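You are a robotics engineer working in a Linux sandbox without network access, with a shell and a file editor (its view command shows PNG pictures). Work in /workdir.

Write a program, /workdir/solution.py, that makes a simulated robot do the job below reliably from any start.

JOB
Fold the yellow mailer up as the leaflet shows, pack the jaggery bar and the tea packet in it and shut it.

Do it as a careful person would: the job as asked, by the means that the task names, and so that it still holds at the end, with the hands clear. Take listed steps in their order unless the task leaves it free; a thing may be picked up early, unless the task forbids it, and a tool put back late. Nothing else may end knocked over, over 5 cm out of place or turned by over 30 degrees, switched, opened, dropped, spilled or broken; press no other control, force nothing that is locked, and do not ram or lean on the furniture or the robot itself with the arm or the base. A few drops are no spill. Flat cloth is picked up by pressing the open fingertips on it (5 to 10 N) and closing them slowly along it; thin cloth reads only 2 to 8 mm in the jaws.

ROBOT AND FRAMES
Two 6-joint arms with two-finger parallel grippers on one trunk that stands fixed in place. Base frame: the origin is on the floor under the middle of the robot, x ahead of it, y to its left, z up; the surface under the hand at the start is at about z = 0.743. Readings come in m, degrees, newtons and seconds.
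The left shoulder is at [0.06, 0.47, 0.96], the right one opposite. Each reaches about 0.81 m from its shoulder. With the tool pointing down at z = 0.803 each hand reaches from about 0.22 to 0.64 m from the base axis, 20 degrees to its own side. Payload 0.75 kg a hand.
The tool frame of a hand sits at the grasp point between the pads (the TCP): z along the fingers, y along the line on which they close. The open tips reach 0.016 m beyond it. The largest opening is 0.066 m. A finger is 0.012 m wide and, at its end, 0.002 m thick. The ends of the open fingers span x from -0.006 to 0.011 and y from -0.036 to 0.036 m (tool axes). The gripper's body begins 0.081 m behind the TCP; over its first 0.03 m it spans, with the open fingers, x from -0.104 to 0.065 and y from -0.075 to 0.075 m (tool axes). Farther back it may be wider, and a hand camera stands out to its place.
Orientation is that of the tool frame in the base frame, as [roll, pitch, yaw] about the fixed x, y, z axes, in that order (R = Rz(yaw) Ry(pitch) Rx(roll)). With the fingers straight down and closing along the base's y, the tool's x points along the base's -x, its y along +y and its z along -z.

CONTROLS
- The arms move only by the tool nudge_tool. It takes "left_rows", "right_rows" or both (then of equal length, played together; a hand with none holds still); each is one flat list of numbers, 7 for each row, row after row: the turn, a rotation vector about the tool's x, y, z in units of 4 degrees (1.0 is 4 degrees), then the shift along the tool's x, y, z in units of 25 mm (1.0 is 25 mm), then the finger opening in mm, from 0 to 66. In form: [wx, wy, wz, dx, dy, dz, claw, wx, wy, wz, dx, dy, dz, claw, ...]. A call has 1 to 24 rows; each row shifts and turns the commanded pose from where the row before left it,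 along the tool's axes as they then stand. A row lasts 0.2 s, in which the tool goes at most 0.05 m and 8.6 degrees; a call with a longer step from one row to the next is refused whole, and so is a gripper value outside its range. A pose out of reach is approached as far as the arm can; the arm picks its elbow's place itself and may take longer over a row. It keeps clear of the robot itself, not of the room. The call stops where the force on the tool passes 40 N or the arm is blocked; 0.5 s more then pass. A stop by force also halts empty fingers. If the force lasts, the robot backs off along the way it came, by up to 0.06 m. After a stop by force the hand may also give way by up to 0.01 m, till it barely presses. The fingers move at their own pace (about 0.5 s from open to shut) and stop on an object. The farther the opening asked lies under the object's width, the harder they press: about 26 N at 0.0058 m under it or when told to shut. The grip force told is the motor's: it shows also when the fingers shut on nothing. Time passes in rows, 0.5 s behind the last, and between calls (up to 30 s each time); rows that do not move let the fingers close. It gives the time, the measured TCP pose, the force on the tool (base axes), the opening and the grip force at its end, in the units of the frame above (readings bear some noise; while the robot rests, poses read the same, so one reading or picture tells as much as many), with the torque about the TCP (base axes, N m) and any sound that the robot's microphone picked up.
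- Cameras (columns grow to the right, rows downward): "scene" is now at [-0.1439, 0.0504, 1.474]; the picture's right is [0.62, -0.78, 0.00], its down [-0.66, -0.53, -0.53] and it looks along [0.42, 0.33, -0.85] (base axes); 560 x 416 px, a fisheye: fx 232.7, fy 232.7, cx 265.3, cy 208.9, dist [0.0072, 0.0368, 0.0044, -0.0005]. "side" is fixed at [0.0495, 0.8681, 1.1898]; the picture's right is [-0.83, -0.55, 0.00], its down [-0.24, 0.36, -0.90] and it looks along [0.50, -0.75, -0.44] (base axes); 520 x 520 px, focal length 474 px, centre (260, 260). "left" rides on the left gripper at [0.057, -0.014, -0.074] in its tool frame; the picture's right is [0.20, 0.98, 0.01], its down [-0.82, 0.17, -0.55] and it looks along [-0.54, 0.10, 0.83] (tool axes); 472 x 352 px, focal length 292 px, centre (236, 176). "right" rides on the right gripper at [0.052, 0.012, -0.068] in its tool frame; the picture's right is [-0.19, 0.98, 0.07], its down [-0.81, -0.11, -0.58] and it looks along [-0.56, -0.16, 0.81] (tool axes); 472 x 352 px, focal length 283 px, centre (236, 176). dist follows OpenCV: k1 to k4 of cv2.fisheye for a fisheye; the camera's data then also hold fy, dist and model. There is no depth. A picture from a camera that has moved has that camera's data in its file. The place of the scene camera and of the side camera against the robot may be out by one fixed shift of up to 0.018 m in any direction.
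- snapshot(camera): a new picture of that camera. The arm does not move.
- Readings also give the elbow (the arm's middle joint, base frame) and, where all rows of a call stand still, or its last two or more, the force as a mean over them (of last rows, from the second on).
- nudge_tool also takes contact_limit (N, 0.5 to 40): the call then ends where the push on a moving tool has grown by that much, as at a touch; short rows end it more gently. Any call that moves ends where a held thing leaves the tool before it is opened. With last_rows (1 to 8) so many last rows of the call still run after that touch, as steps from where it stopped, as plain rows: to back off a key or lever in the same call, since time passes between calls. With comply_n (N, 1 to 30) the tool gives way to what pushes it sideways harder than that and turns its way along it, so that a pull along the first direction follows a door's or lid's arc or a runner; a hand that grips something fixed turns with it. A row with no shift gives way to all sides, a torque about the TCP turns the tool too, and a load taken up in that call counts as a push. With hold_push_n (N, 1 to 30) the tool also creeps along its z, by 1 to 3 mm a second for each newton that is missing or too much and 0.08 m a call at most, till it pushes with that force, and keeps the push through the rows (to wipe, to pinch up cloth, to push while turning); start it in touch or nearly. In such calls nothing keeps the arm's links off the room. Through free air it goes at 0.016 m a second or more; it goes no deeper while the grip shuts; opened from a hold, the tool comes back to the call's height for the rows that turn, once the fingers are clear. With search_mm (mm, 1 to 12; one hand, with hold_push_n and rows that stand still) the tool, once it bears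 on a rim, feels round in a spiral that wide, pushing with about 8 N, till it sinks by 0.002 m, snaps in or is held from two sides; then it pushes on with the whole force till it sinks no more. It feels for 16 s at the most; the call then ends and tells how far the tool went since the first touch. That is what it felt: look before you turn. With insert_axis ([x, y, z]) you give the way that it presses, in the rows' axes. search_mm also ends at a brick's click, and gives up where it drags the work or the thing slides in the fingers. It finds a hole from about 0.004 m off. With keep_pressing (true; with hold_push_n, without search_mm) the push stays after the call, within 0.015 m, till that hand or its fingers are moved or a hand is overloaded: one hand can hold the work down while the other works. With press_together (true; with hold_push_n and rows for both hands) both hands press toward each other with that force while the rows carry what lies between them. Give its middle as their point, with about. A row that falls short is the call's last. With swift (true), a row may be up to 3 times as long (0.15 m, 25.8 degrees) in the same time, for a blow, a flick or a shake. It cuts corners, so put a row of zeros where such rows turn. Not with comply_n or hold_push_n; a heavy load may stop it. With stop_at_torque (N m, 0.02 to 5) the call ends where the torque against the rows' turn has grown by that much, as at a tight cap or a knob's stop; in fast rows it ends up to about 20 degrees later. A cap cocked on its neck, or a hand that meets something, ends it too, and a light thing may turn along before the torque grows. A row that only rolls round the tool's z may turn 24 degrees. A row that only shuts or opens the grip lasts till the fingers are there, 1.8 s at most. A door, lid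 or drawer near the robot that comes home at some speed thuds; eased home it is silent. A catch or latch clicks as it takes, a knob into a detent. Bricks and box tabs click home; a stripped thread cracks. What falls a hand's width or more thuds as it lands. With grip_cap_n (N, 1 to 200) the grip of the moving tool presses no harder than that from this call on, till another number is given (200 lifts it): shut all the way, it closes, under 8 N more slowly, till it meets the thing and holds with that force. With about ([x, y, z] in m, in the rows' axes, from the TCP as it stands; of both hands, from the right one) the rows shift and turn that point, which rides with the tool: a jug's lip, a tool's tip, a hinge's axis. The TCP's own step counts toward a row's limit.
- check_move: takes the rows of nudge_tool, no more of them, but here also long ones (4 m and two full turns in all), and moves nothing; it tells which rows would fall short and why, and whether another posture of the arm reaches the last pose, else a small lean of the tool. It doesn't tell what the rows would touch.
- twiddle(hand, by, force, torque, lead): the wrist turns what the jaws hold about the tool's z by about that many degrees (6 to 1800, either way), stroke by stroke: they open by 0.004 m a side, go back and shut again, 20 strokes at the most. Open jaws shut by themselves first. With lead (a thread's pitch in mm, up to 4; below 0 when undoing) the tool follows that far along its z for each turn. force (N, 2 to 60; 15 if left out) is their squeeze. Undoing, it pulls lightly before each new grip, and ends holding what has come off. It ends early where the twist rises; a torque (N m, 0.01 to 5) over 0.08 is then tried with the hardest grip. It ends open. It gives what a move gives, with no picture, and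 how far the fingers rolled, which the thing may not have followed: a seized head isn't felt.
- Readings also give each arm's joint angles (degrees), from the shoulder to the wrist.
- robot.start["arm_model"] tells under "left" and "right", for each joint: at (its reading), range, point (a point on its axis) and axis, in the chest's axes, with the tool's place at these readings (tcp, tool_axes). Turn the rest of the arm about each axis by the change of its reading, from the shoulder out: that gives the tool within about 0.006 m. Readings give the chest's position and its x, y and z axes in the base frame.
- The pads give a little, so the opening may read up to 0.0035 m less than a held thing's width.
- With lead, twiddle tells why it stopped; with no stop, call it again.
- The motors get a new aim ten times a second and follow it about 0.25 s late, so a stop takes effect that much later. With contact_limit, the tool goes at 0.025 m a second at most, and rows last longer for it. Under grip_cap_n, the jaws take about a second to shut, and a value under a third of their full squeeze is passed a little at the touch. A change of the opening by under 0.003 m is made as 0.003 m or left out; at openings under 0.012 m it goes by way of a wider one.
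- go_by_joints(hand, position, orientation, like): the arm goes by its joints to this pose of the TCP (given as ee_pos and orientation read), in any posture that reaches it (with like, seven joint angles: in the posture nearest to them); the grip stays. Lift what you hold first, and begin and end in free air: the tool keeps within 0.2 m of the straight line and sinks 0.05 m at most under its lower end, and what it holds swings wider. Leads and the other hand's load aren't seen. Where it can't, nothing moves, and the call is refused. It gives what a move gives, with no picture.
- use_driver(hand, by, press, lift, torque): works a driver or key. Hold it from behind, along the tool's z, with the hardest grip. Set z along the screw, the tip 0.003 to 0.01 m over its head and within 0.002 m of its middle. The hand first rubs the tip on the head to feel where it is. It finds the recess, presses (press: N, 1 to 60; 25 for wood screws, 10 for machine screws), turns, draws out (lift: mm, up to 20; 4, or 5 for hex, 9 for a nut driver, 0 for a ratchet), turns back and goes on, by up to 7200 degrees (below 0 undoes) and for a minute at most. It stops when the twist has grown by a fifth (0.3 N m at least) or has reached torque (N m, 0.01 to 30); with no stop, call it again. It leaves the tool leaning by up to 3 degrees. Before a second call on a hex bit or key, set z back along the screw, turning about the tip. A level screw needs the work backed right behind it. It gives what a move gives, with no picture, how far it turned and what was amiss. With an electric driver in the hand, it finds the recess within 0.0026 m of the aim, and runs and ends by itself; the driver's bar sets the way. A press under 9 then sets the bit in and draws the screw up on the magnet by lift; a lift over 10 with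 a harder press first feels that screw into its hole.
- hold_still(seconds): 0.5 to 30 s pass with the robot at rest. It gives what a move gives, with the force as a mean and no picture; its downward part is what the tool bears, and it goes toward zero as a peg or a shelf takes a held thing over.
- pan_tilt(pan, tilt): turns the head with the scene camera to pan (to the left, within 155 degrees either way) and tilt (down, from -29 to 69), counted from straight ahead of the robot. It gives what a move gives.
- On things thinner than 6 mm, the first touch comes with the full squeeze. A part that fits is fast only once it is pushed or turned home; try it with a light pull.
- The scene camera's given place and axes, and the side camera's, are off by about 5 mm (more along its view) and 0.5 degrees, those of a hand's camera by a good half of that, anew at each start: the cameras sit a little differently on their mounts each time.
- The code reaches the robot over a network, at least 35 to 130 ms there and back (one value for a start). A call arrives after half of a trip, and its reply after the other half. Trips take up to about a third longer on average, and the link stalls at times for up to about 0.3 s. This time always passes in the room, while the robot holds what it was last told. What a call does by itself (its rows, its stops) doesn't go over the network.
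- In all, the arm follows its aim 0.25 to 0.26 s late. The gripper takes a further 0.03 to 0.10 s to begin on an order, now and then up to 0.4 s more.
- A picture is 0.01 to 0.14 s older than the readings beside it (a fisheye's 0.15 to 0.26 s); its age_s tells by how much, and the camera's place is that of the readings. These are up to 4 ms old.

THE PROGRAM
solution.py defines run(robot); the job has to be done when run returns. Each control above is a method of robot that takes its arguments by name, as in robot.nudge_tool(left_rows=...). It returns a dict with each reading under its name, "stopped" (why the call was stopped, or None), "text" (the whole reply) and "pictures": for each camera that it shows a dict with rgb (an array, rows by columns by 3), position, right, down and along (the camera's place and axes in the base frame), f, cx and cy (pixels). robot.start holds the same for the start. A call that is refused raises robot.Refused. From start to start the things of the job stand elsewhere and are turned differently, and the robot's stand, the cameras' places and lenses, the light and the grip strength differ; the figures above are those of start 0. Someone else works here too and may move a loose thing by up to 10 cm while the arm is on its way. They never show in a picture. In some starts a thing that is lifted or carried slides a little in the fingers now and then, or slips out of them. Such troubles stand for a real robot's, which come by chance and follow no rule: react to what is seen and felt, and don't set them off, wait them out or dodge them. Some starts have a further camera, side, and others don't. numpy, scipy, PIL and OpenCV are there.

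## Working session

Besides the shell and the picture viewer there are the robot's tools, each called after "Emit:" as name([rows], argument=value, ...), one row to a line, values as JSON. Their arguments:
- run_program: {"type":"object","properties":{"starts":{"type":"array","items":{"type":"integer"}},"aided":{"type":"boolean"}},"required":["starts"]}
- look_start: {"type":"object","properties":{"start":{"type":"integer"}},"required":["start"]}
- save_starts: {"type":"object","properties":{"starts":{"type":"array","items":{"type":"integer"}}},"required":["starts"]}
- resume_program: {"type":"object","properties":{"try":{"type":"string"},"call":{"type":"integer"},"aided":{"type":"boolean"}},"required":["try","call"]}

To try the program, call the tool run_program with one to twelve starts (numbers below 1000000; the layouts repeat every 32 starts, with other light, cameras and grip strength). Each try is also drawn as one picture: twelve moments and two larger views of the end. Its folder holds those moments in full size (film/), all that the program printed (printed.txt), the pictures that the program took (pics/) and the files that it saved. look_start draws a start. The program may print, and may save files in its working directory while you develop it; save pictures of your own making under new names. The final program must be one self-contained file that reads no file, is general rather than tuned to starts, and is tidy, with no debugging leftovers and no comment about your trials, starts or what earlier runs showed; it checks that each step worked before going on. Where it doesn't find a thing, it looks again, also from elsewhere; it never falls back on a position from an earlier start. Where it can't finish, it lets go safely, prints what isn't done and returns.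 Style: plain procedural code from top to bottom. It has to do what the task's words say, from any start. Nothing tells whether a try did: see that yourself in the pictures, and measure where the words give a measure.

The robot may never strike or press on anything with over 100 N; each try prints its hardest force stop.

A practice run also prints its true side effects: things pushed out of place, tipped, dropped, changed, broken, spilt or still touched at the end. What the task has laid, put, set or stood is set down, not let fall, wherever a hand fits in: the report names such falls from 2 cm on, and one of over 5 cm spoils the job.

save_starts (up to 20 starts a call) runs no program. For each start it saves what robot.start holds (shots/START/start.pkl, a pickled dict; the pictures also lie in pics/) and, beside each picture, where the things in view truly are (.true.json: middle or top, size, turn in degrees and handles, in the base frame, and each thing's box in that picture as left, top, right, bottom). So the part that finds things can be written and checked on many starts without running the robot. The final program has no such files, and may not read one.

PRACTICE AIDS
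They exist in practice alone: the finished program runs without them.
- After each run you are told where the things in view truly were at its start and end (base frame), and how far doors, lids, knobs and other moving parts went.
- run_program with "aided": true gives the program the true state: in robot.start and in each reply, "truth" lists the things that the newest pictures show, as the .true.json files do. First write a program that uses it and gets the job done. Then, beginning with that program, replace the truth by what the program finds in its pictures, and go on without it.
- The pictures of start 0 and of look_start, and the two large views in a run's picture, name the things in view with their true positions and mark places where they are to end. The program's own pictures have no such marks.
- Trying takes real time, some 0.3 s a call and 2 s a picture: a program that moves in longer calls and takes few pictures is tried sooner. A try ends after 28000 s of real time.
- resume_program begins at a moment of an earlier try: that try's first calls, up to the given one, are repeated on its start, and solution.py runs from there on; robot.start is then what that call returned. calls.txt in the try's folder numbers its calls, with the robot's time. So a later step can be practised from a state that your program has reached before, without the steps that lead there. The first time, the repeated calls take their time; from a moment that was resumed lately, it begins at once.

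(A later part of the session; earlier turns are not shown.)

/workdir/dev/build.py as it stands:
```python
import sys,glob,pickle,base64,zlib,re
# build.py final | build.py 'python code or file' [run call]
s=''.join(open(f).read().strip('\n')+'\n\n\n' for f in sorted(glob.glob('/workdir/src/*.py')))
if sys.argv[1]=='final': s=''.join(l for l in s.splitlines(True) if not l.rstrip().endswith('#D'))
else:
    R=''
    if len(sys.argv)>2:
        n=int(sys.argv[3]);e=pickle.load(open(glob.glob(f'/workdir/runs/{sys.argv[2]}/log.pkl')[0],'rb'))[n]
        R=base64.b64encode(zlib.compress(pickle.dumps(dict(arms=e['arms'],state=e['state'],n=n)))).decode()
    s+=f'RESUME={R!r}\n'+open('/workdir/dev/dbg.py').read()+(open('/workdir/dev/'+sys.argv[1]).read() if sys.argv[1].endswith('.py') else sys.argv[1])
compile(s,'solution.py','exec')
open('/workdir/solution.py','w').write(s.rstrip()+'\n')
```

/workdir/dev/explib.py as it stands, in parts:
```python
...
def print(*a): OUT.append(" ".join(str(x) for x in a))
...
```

```bash
cd /workdir && python3 dev/build.py final && wc -l solution.py && grep -c '#D' solution.py; awk 'length>120' solution.py | head; python3 -m pyflakes solution.py 2>&1 | head; ls src bak; cp -r src bak/src_073; cp solution.py bak/solution_073.py
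```

```text
2033 solution.py
0
python3.13: No module named pyflakes
bak:
solution_069.py
src_062
src_063
src_064
src_068
src_069
src_069pre
src_v2
src_v3

src:
a_kin.py
b_move.py
c_model.py
d_plan.py
e_see.py
f_ops.py
g_job.py
h_run.py
```

```bash
cd /workdir && cat dev/build.py
```

```text
import sys,glob,pickle,base64,zlib,re
# build.py final | build.py 'python code or file' [run call]
s=''.join(open(f).read().strip('\n')+'\n\n\n' for f in sorted(glob.glob('/workdir/src/*.py')))
if sys.argv[1]=='final': s=''.join(l for l in s.splitlines(True) if not l.rstrip().endswith('#D'))
else:
    R=''
    if len(sys.argv)>2:
        n=int(sys.argv[3]);e=pickle.load(open(glob.glob(f'/workdir/runs/{sys.argv[2]}/log.pkl')[0],'rb'))[n]
        R=base64.b64encode(zlib.compress(pickle.dumps(dict(arms=e['arms'],state=e['state'],n=n)))).decode()
    s+=f'RESUME={R!r}\n'+open('/workdir/dev/dbg.py').read()+(open('/workdir/dev/'+sys.argv[1]).read() if sys.argv[1].endswith('.py') else sys.argv[1])
compile(s,'solution.py','exec')
open('/workdir/solution.py','w').write(s.rstrip()+'\n')
```

```bash
cd /workdir && python3 - <<'E'
import ast,builtins,symtable
s=open('solution.py').read()
t=symtable.symtable(s,'s','exec')
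g={x.get_name() for x in t.get_symbols() if x.is_assigned() or x.is_imported() or x.is_namespace()}
used=set()
def walk(t):
    for x in t.get_symbols():
        if x.is_referenced() and (x.is_global() or t.get_type()=='module'):
            used.add(x.get_name())
            if x.get_name() not in g and not hasattr(builtins,x.get_name()): print('undefined',x.get_name(),t.get_name())
    for c in t.get_children(): walk(c)
walk(t)
print('unused',g-used)
E
grep -n "truth\|open(\|pickle\|import " solution.py
python3 - <<'E'
import random
random.seed(73)
print([random.randrange(100,31000)*32+l for l in (10,30,24,28,0,8,9,2,5,13,17,22)])
print([random.randrange(100,31000)*32+l for l in (1,3,6,7,11,15,16,18,20,25,26,27)])
E
```

```text
unused {'_', 'run'}
6:from itertools import product
8:import cv2
9:import numpy as np
10:from scipy.ndimage import map_coordinates
11:from scipy.optimize import least_squares
12:from scipy.spatial import cKDTree
13:from scipy.spatial.transform import Rotation
[296586, 131358, 529752, 506748, 594720, 195240, 486537, 315298, 618437, 80397, 514097, 427094]
[546241, 528003, 215238, 475975, 118955, 26383, 270704, 434802, 820916, 898937, 29850, 439003]
```

Emit:
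run_program(starts=[296586,131358,529752,506748,594720,195240,486537,315298,618437,80397,514097,427094])

```text
start 296586: the program ran to its end; ended at 995 s after 502 calls; force stops 0; side effects: none; picture: runs/073_start296586/film.png
truly, at the start (base frame, m): yellow mailer middle [0.293, 0.203, 0.732], turned -103.0 degrees; jaggery bar middle [0.335, -0.203, 0.744], turned -10.0 degrees; yellow mailer inside top [0.297, 0.202, 0.733], turned -103.0 degrees; tea packet middle [0.353, -0.107, 0.745], turned 38.0 degrees; yellow mailer back wall middle [0.382, 0.182, 0.732], turned to -0.0 degrees (shut 90.0, open 0.0); yellow mailer left back ear middle [0.407, 0.296, 0.732], turned to 0.0 degrees (shut 90.0, open 0.0); yellow mailer left outer wall middle [0.322, 0.326, 0.732], turned to -0.0 degrees (shut 90.0, open 0.0); yellow mailer right inner wall middle [0.248, 0.011, 0.732], turned to 0.0 degrees (shut 90.0, open 0.0); yellow mailer lid middle [0.47, 0.162, 0.732], turned to -0.0 degrees (shut 90.0, open 0.0); yellow mailer right wall top middle [0.256, 0.045, 0.732], turned to 0.0 degrees (shut 90.0, open 0.0); yellow mailer right back ear middle [0.355, 0.069, 0.732], turned to 0.0 degrees (shut 90.0, open 0.0); yellow mailer front wall middle [0.204, 0.223, 0.732], turned to 0.0 degrees (shut 90.0, open 0.0); yellow mailer left lid wing middle [0.495, 0.265, 0.732], turned to 0.0 degrees (shut 90.0, open 0.0); yellow mailer left wall top middle [0.33, 0.36, 0.732], turned to 0.0 degrees (shut 90.0, open 0.0); yellow mailer right outer wall middle [0.265, 0.08, 0.732], turned to -0.0 degrees (shut 90.0, open 0.0); parcel tray middle [0.344, -0.155, 0.736], turned -11.0 degrees
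truly, at the end (base frame, m): yellow mailer middle [0.357, 0.041, 0.732], turned 0.0 degrees; jaggery bar middle [0.36, 0.056, 0.743], turned -1.0 degrees; yellow mailer inside top [0.357, 0.045, 0.733], turned 0.0 degrees; tea packet middle [0.357, 0.058, 0.764], turned -180.0 degrees; napkin middle [0.612, -0.333, 0.753], its own corners [[0.612, -0.314, 0.731], [0.61, -0.433, 0.738], [0.648, -0.446, 0.731], [0.679, -0.21, 0.731]], 30% lying open; parcel tray middle [0.344, -0.155, 0.736], turned -11.0 degrees; yellow mailer back wall middle [0.357, 0.1, 0.764], turned to 91.1 degrees (shut 90.0, open 0.0); yellow mailer left back ear middle [0.267, 0.073, 0.762], turned to 89.5 degrees (shut 90.0, open 0.0)
truly, parts that move: yellow mailer back wall turns from 90 (shut) to 0 (open) degrees: -0 at the start, -0 to 152.8 on the way, 91.1 at the end; yellow mailer left back ear turns from 90 (shut) to 0 (open) degrees: 0 at the start, -42.1 to 172 on the way, 89.5 at the end; yellow mailer left outer wall turns from 90 (shut) to 0 (open) degrees: -0 at the start, -0 to 90.4 on the way, 89.7 at the end; yellow mailer right inner wall turns from 90 (shut) to 0 (open) degrees: 0 at the start, 0 to 110.2 on the way, 98.8 at the end; yellow mailer lid turns from 90 (shut) to 0 (open) degrees: -0 at the start, -45.7 to 91.2 on the way, 91.2 at the end; yellow mailer right wall top turns from 90 (shut) to 0 (open) degrees: 0 at the start, -0.3 to 98.1 on the way, 80.5 at the end; yellow mailer right back ear turns from 90 (shut) to 0 (open) degrees: 0 at the start, -47 to 172 on the way, 89.5 at the end; yellow mailer front wall turns from 90 (shut) to 0 (open) degrees: 0 at the start, 0 to 103 on the way, 89.2 at the end
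Trouble in raising the front wall: the finger slid off the card's edge
Trouble in packing the jaggery bar and the tea packet: stopped in row 6 (right hand): the held thing left the tool; the commanded pose is now the measured one
The mailer is folded, packed and shut.

start 131358: the program ran to its end; ended at 917 s after 463 calls; force stops 0; side effects: none; picture: runs/073_start131358/film.png
truly, at the start (base frame, m): yellow mailer middle [0.314, 0.167, 0.743], turned -109.0 degrees; jaggery bar middle [0.4, -0.121, 0.756], turned 24.0 degrees; yellow mailer inside top [0.318, 0.166, 0.745], turned -109.0 degrees; tea packet middle [0.431, -0.224, 0.756], turned 4.0 degrees; yellow mailer back wall middle [0.401, 0.138, 0.743], turned to -0.0 degrees (shut 90.0, open 0.0); yellow mailer left outer wall middle [0.355, 0.287, 0.743], turned to -0.0 degrees (shut 90.0, open 0.0); yellow mailer left back ear middle [0.437, 0.248, 0.743], turned to 0.0 degrees (shut 90.0, open 0.0); yellow mailer left wall top middle [0.367, 0.321, 0.743], turned to 0.0 degrees (shut 90.0, open 0.0); yellow mailer front wall middle [0.228, 0.197, 0.743], turned to 0.0 degrees (shut 90.0, open 0.0); yellow mailer left front ear middle [0.267, 0.306, 0.743], turned to -0.0 degrees (shut 90.0, open 0.0); parcel tray middle [0.423, -0.187, 0.748], turned 20.0 degrees; yellow mailer left inner wall middle [0.378, 0.354, 0.743], turned to 0.0 degrees (shut 90.0, open 0.0); yellow mailer right inner wall middle [0.251, -0.019, 0.743], turned to 0.0 degrees (shut 90.0, open 0.0); yellow mailer lid middle [0.486, 0.109, 0.743], turned to -0.0 degrees (shut 90.0, open 0.0); yellow mailer right back ear middle [0.362, 0.028, 0.743], turned to 0.0 degrees (shut 90.0, open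 0.0); yellow mailer left lid wing middle [0.521, 0.209, 0.743], turned to 0.0 degrees (shut 90.0, open 0.0)
truly, at the end (base frame, m): yellow mailer middle [0.358, 0.061, 0.743], turned 1.0 degrees; jaggery bar middle [0.359, 0.077, 0.755], turned -178.0 degrees; yellow mailer inside top [0.358, 0.065, 0.745], turned 1.0 degrees; tea packet middle [0.354, 0.078, 0.776], turned -178.0 degrees; parcel tray middle [0.42, -0.189, 0.748], turned 19.0 degrees; napkin middle [0.622, -0.362, 0.765], its own corners [[0.621, -0.343, 0.742], [0.617, -0.462, 0.75], [0.655, -0.476, 0.742], [0.691, -0.241, 0.742]], 30% lying open; yellow mailer back wall middle [0.356, 0.119, 0.776], turned to 91.2 degrees (shut 90.0, open 0.0); yellow mailer left back ear middle [0.267, 0.091, 0.774], turned to 89.5 degrees (shut 90.0, open 0.0); yellow mailer right back ear middle [0.447, 0.095, 0.774], turned to 89.5 degrees (shut 90.0, open 0.0); yellow mailer lid middle [0.358, 0.061, 0.806], turned to 91.1 degrees (shut 90.0, open 0.0); yellow mailer left wall top middle [0.268, 0.059, 0.809], turned to 79.9 degrees (shut 90.0, open 0.0); yellow mailer left lid wing middle [0.281, 0.06, 0.782], turned to 103.3 degrees (shut 90.0, open 0.0)
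truly, parts that move: yellow mailer back wall turns from 90 (shut) to 0 (open) degrees: -0 at the start, -0 to 152.2 on the way, 91.2 at the end; yellow mailer left outer wall turns from 90 (shut) to 0 (open) degrees: -0 at the start, -0 to 90.4 on the way, 89.7 at the end; yellow mailer left back ear turns from 90 (shut) to 0 (open) degrees: 0 at the start, -40.6 to 172 on the way, 89.5 at the end; yellow mailer left wall top turns from 90 (shut) to 0 (open) degrees: 0 at the start, 0 to 97.7 on the way, 79.9 at the end; yellow mailer front wall turns from 90 (shut) to 0 (open) degrees: 0 at the start, 0 to 102.6 on the way, 89.2 at the end; yellow mailer left front ear turns from 90 (shut) to 0 (open) degrees: -0 at the start, -0 to 172 on the way, 89.5 at the end; yellow mailer left inner wall turns from 90 (shut) to 0 (open) degrees: 0 at the start, 0 to 111.2 on the way, 99.3 at the end; yellow mailer right inner wall turns from 90 (shut) to 0 (open) degrees: 0 at the start, 0 to 109.8 on the way, 98.2 at the end
The mailer is folded, packed and shut.

start 529752: the program ran to its end; ended at 886 s after 465 calls; force stops 0; side effects: none; picture: runs/073_start529752/film.png
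truly, at the start (base frame, m): yellow mailer middle [0.45, 0.142, 0.733], turned -43.0 degrees; jaggery bar middle [0.411, -0.257, 0.745], turned -90.0 degrees; yellow mailer inside top [0.452, 0.145, 0.735], turned -43.0 degrees; tea packet middle [0.466, -0.179, 0.746], turned 101.0 degrees; yellow mailer left front ear middle [0.303, 0.155, 0.733], turned to -0.0 degrees (shut 90.0, open 0.0); yellow mailer front wall middle [0.388, 0.075, 0.733], turned to 0.0 degrees (shut 90.0, open 0.0); yellow mailer left outer wall middle [0.357, 0.228, 0.733], turned to -0.0 degrees (shut 90.0, open 0.0); yellow mailer left wall top middle [0.331, 0.252, 0.733], turned to -0.0 degrees (shut 90.0, open 0.0); yellow mailer left inner wall middle [0.305, 0.276, 0.733], turned to 0.0 degrees (shut 90.0, open 0.0); yellow mailer right front ear middle [0.474, -0.003, 0.733], turned to -0.0 degrees (shut 90.0, open 0.0); yellow mailer left back ear middle [0.426, 0.287, 0.733], turned to 0.0 degrees (shut 90.0, open 0.0); yellow mailer back wall middle [0.512, 0.21, 0.733], turned to -0.0 degrees (shut 90.0, open 0.0); yellow mailer right outer wall middle [0.542, 0.057, 0.733], turned to -0.0 degrees (shut 90.0, open 0.0); parcel tray middle [0.439, -0.218, 0.738], turned 144.0 degrees; yellow mailer right wall top middle [0.569, 0.032, 0.733], turned to 0.0 degrees (shut 90.0, open 0.0); yellow mailer right back ear middle [0.596, 0.13, 0.733], turned to 0.0 degrees (shut 90.0, open 0.0)
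truly, at the end (base frame, m): yellow mailer middle [0.363, 0.053, 0.733], turned 0.0 degrees; jaggery bar middle [0.361, 0.07, 0.744], turned 2.0 degrees; yellow mailer inside top [0.363, 0.057, 0.735], turned 0.0 degrees; tea packet middle [0.36, 0.07, 0.764], turned -179.0 degrees; parcel tray middle [0.438, -0.219, 0.738], turned 144.0 degrees; napkin middle [0.631, -0.378, 0.755], its own corners [[0.633, -0.36, 0.732], [0.613, -0.477, 0.74], [0.648, -0.496, 0.732], [0.715, -0.268, 0.732]], 30% lying open; yellow mailer back wall middle [0.362, 0.112, 0.766], turned to 91.1 degrees (shut 90.0, open 0.0); yellow mailer left back ear middle [0.272, 0.085, 0.764], turned to 89.5 degrees (shut 90.0, open 0.0); yellow mailer right back ear middle [0.453, 0.086, 0.764], turned to 89.5 degrees (shut 90.0, open 0.0); yellow mailer lid middle [0.363, 0.054, 0.796], turned to 91.2 degrees (shut 90.0, open 0.0); yellow mailer left wall top middle [0.273, 0.053, 0.799], turned to 79.7 degrees (shut 90.0, open 0.0)
truly, parts that move: yellow mailer left front ear turns from 90 (shut) to 0 (open) degrees: -0 at the start, -0 to 172 on the way, 89.5 at the end; yellow mailer front wall turns from 90 (shut) to 0 (open) degrees: 0 at the start, 0 to 102.1 on the way, 89.3 at the end; yellow mailer left outer wall turns from 90 (shut) to 0 (open) degrees: -0 at the start, -0.2 to 90.4 on the way, 89.7 at the end; yellow mailer left wall top turns from 90 (shut) to 0 (open) degrees: -0 at the start, -0.1 to 97.6 on the way, 79.7 at the end; yellow mailer left inner wall turns from 90 (shut) to 0 (open) degrees: 0 at the start, 0 to 110.4 on the way, 99.5 at the end; yellow mailer right front ear turns from 90 (shut) to 0 (open) degrees: -0 at the start, -0 to 172 on the way, 89.5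 at the end; yellow mailer left back ear turns from 90 (shut) to 0 (open) degrees: 0 at the start, -41.4 to 172 on the way, 89.5 at the end; yellow mailer back wall turns from 90 (shut) to 0 (open) degrees: -0 at the start, -0 to 152.7 on the way, 91.1 at the end
Trouble in shutting the lid: a pose is out of the left arm's reach
Trouble in shutting the lid: a pose is out of the left arm's reach
Trouble in shutting the lid: a pose is out of the left arm's reach
Trouble in shutting the lid: a pose is out of the left arm's reach
Trouble in shutting the lid: a pose is out of the left arm's reach
Trouble in shutting the lid: a pose is out of the left arm's reach
Not done: shutting the lid

start 506748: the program ran to its end; ended at 931 s after 464 calls; force stops 0; side effects: none; picture: runs/073_start506748/film.png
truly, at the start (base frame, m): yellow mailer middle [0.326, 0.162, 0.749], turned -36.0 degrees; jaggery bar middle [0.563, -0.158, 0.76], turned -140.0 degrees; yellow mailer inside top [0.328, 0.165, 0.75], turned -36.0 degrees; tea packet middle [0.504, -0.089, 0.762], turned 8.0 degrees; yellow mailer back wall middle [0.38, 0.236, 0.749], turned to -0.0 degrees (shut 90.0, open 0.0); yellow mailer lid middle [0.433, 0.308, 0.749], turned to -0.0 degrees (shut 90.0, open 0.0); yellow mailer left back ear middle [0.285, 0.303, 0.749], turned to 0.0 degrees (shut 90.0, open 0.0); yellow mailer right back ear middle [0.473, 0.166, 0.749], turned to 0.0 degrees (shut 90.0, open 0.0); yellow mailer left outer wall middle [0.224, 0.237, 0.749], turned to -0.0 degrees (shut 90.0, open 0.0); yellow mailer right outer wall middle [0.427, 0.087, 0.749], turned to -0.0 degrees (shut 90.0, open 0.0); yellow mailer left lid wing middle [0.348, 0.372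, 0.749], turned to 0.0 degrees (shut 90.0, open 0.0); yellow mailer right lid wing middle [0.519, 0.246, 0.749], turned to 0.0 degrees (shut 90.0, open 0.0); yellow mailer front wall middle [0.272, 0.088, 0.749], turned to 0.0 degrees (shut 90.0, open 0.0); yellow mailer right front ear middle [0.366, 0.021, 0.749], turned to -0.0 degrees (shut 90.0, open 0.0); yellow mailer left wall top middle [0.195, 0.258, 0.749], turned to 0.0 degrees (shut 90.0, open 0.0); yellow mailer right wall top middle [0.456, 0.066, 0.749], turned to 0.0 degrees (shut 90.0, open 0.0)
truly, at the end (base frame, m): yellow mailer middle [0.365, 0.053, 0.749], turned 1.0 degrees; jaggery bar middle [0.356, 0.069, 0.76], turned 0.0 degrees; yellow mailer inside top [0.365, 0.057, 0.75], turned 1.0 degrees; tea packet middle [0.363, 0.071, 0.78], turned -180.0 degrees; yellow mailer back wall middle [0.364, 0.111, 0.781], turned to 91.2 degrees (shut 90.0, open 0.0); mailer leaflet middle [0.753, 0.444, 0.88], turned -54.0 degrees; yellow mailer left back ear middle [0.274, 0.084, 0.779], turned to 89.5 degrees (shut 90.0, open 0.0); yellow mailer right back ear middle [0.455, 0.086, 0.779], turned to 89.5 degrees (shut 90.0, open 0.0); yellow mailer lid middle [0.365, 0.053, 0.811], turned to 91.1 degrees (shut 90.0, open 0.0); yellow mailer left wall top middle [0.275, 0.052, 0.814], turned to 81.3 degrees (shut 90.0, open 0.0)
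truly, parts that move: yellow mailer back wall turns from 90 (shut) to 0 (open) degrees: -0 at the start, -0 to 152.7 on the way, 91.2 at the end; yellow mailer lid turns from 90 (shut) to 0 (open) degrees: -0 at the start, -44.4 to 91.2 on the way, 91.1 at the end; yellow mailer left back ear turns from 90 (shut) to 0 (open) degrees: 0 at the start, -41.9 to 172 on the way, 89.5 at the end; yellow mailer right back ear turns from 90 (shut) to 0 (open) degrees: 0 at the start, -46.7 to 172 on the way, 89.5 at the end; yellow mailer left outer wall turns from 90 (shut) to 0 (open) degrees: -0 at the start, -0 to 90.4 on the way, 89.6 at the end; yellow mailer right outer wall turns from 90 (shut) to 0 (open) degrees: -0 at the start, -0 to 90.4 on the way, 89.7 at the end; yellow mailer left lid wing turns from 90 (shut) to 0 (open) degrees: 0 at the start, -8.7 to 172 on the way, 103.2 at the end; yellow mailer right lid wing turns from 90 (shut) to 0 (open) degrees: 0 at the start, 0 to 172 on the way, 98.8 at the end
The mailer is folded, packed and shut.

start 594720: the program ran to its end; ended at 936 s after 467 calls; force stops 0; side effects: none; picture: runs/073_start594720/film.png
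truly, at the start (base frame, m): yellow mailer middle [0.395, 0.279, 0.744], turned -81.0 degrees; jaggery bar middle [0.553, -0.054, 0.756], turned -116.0 degrees; yellow mailer inside top [0.399, 0.28, 0.746], turned -81.0 degrees; tea packet middle [0.472, -0.056, 0.757], turned -105.0 degrees; yellow mailer back wall middle [0.486, 0.293, 0.744], turned to -0.0 degrees (shut 90.0, open 0.0); yellow mailer left back ear middle [0.467, 0.407, 0.744], turned to 0.0 degrees (shut 90.0, open 0.0); yellow mailer left outer wall middle [0.376, 0.404, 0.744], turned to -0.0 degrees (shut 90.0, open 0.0); yellow mailer lid middle [0.575, 0.306, 0.744], turned to -0.0 degrees (shut 90.0, open 0.0); yellow mailer left wall top middle [0.371, 0.439, 0.744], turned to 0.0 degrees (shut 90.0, open 0.0); yellow mailer left lid wing middle [0.559, 0.411, 0.744], turned to 0.0 degrees (shut 90.0, open 0.0); yellow mailer front wall middle [0.305, 0.266, 0.744], turned to 0.0 degrees (shut 90.0, open 0.0); yellow mailer right back ear middle [0.502, 0.178, 0.744], turned to 0.0 degrees (shut 90.0, open 0.0); yellow mailer left front ear middle [0.289, 0.381, 0.744], turned to -0.0 degrees (shut 90.0, open 0.0); yellow mailer left inner wall middle [0.366, 0.474, 0.744], turned to 0.0 degrees (shut 90.0, open 0.0); yellow mailer right outer wall middle [0.414, 0.155, 0.744], turned to -0.0 degrees (shut 90.0, open 0.0); yellow mailer right lid wing middle [0.591, 0.201, 0.744], turned to 0.0 degrees (shut 90.0, open 0.0)
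truly, at the end (base frame, m): yellow mailer middle [0.363, 0.081, 0.744], turned 5.0 degrees; jaggery bar middle [0.366, 0.098, 0.755], turned -176.0 degrees; yellow mailer inside top [0.362, 0.084, 0.746], turned 5.0 degrees; tea packet middle [0.364, 0.099, 0.775], turned -176.0 degrees; yellow mailer back wall middle [0.358, 0.139, 0.777], turned to 91.2 degrees (shut 90.0, open 0.0); yellow mailer right back ear middle [0.45, 0.12, 0.775], turned to 89.5 degrees (shut 90.0, open 0.0); yellow mailer left back ear middle [0.27, 0.105, 0.775], turned to 89.5 degrees (shut 90.0, open 0.0); yellow mailer lid middle [0.363, 0.081, 0.807], turned to 91.1 degrees (shut 90.0, open 0.0); yellow mailer right wall top middle [0.452, 0.088, 0.81], turned to 80.7 degrees (shut 90.0, open 0.0); yellow mailer left wall top middle [0.273, 0.073, 0.81], turned to 79.6 degrees (shut 90.0, open 0.0); yellow mailer right lid wing middle [0.44, 0.088, 0.783], turned to 99.5 degrees (shut 90.0, open 0.0); yellow mailer left lid wing middle [0.286, 0.075, 0.784], turned to 103.2 degrees (shut 90.0, open 0.0); yellow mailer right inner wall middle [0.449, 0.088, 0.779], turned to 98.6 degrees (shut 90.0, open 0.0); yellow mailer left inner wall middle [0.276, 0.073, 0.779], turned to 99.7 degrees (shut 90.0, open 0.0); yellow mailer right outer wall middle [0.456, 0.088, 0.777], turned to 89.6 degrees (shut 90.0, open 0.0); yellow mailer left outer wall middle [0.269, 0.073, 0.777], turned to 89.7 degrees (shut 90.0, open 0.0)
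truly, parts that move: yellow mailer back wall turns from 90 (shut) to 0 (open) degrees: -0 at the start, -0 to 151.9 on the way, 91.2 at the end; yellow mailer left back ear turns from 90 (shut) to 0 (open) degrees: 0 at the start, -39.1 to 172 on the way, 89.5 at the end; yellow mailer left outer wall turns from 90 (shut) to 0 (open) degrees: -0 at the start, -0 to 90.4 on the way, 89.7 at the end; yellow mailer lid turns from 90 (shut) to 0 (open) degrees: -0 at the start, -45.2 to 91.2 on the way, 91.1 at the end; yellow mailer left wall top turns from 90 (shut) to 0 (open) degrees: 0 at the start, -0.2 to 97.7 on the way, 79.6 at the end; yellow mailer left lid wing turns from 90 (shut) to 0 (open) degrees: 0 at the start, -7.6 to 172 on the way, 103.2 at the end; yellow mailer front wall turns from 90 (shut) to 0 (open) degrees: 0 at the start, 0 to 102.5 on the way, 89.2 at the end; yellow mailer right back ear turns from 90 (shut) to 0 (open) degrees: 0 at the start, -43.9 to 172 on the way, 89.5 at the end
The mailer is folded, packed and shut.

start 195240: the program ran to its end; ended at 970 s after 466 calls; force stops 0; side effects: none; picture: runs/073_start195240/film.png
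truly, at the start (base frame, m): yellow mailer middle [0.33, 0.269, 0.748], turned -104.0 degrees; jaggery bar middle [0.389, -0.107, 0.761], turned -75.0 degrees; yellow mailer inside top [0.334, 0.268, 0.75], turned -104.0 degrees; tea packet middle [0.455, -0.055, 0.761], turned 128.0 degrees; yellow mailer right inner wall middle [0.28, 0.078, 0.748], turned to 0.0 degrees (shut 90.0, open 0.0); yellow mailer right wall top middle [0.289, 0.113, 0.748], turned to 0.0 degrees (shut 90.0, open 0.0); parcel tray middle [0.422, -0.081, 0.753], turned 128.0 degrees; yellow mailer right outer wall middle [0.298, 0.147, 0.748], turned to -0.0 degrees (shut 90.0, open 0.0); yellow mailer right back ear middle [0.388, 0.134, 0.748], turned to 0.0 degrees (shut 90.0, open 0.0); yellow mailer right front ear middle [0.213, 0.179, 0.748], turned to -0.0 degrees (shut 90.0, open 0.0); yellow mailer right lid wing middle [0.479, 0.121, 0.748], turned to 0.0 degrees (shut 90.0, open 0.0); yellow mailer left outer wall middle [0.361, 0.391, 0.748], turned to -0.0 degrees (shut 90.0, open 0.0); yellow mailer front wall middle [0.241, 0.292, 0.748], turned to 0.0 degrees (shut 90.0, open 0.0); yellow mailer left front ear middle [0.271, 0.404, 0.748], turned to -0.0 degrees (shut 90.0, open 0.0); yellow mailer left wall top middle [0.37, 0.426, 0.748], turned to 0.0 degrees (shut 90.0, open 0.0); yellow mailer back wall middle [0.418, 0.246, 0.748], turned to -0.0 degrees (shut 90.0, open 0.0)
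truly, at the end (base frame, m): yellow mailer middle [0.317, 0.063, 0.748], turned 7.0 degrees; jaggery bar middle [0.322, 0.084, 0.76], turned 5.0 degrees; yellow mailer inside top [0.316, 0.067, 0.75], turned 7.0 degrees; tea packet middle [0.317, 0.08, 0.779], turned -173.0 degrees; napkin middle [0.591, -0.335, 0.77], its own corners [[0.592, -0.316, 0.747], [0.58, -0.435, 0.755], [0.617, -0.451, 0.747], [0.668, -0.218, 0.747]], 30% lying open; yellow mailer back wall middle [0.31, 0.121, 0.781], turned to 91.2 degrees (shut 90.0, open 0.0); yellow mailer right back ear middle [0.402, 0.106, 0.779], turned to 89.5 degrees (shut 90.0, open 0.0); yellow mailer right wall top middle [0.406, 0.074, 0.814], turned to 80.5 degrees (shut 90.0, open 0.0); yellow mailer lid middle [0.317, 0.064, 0.811], turned to 91.1 degrees (shut 90.0, open 0.0); yellow mailer right lid wing middle [0.395, 0.074, 0.787], turned to 98.4 degrees (shut 90.0, open 0.0); yellow mailer left back ear middle [0.223, 0.084, 0.779], turned to 89.5 degrees (shut 90.0, open 0.0); yellow mailer right inner wall middle [0.403, 0.074, 0.782], turned to 98.8 degrees (shut 90.0, open 0.0); yellow mailer right outer wall middle [0.41, 0.075, 0.781], turned to 89.6 degrees (shut 90.0, open 0.0); parcel tray middle [0.422, -0.081, 0.753], turned 128.0 degrees
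truly, parts that move: yellow mailer right inner wall turns from 90 (shut) to 0 (open) degrees: 0 at the start, 0 to 110 on the way, 98.8 at the end; yellow mailer right wall top turns from 90 (shut) to 0 (open) degrees: 0 at the start, -0.3 to 98.1 on the way, 80.5 at the end; yellow mailer right outer wall turns from 90 (shut) to 0 (open) degrees: -0 at the start, -0 to 90.4 on the way, 89.6 at the end; yellow mailer right back ear turns from 90 (shut) to 0 (open) degrees: 0 at the start, -43.4 to 172 on the way, 89.5 at the end; yellow mailer right front ear turns from 90 (shut) to 0 (open) degrees: -0 at the start, -0 to 172 on the way, 89.5 at the end; yellow mailer right lid wing turns from 90 (shut) to 0 (open) degrees: 0 at the start, 0 to 172 on the way, 98.4 at the end; yellow mailer left outer wall turns from 90 (shut) to 0 (open) degrees: -0 at the start, -0 to 90.4 on the way, 89.7 at the end; yellow mailer front wall turns from 90 (shut) to 0 (open) degrees: 0 at the start, 0 to 102 on the way, 89.2 at the end
The mailer is folded, packed and shut.

start 486537: the program ran to its end; ended at 967 s after 483 calls; force stops 0; side effects: none; picture: runs/073_start486537/film.png
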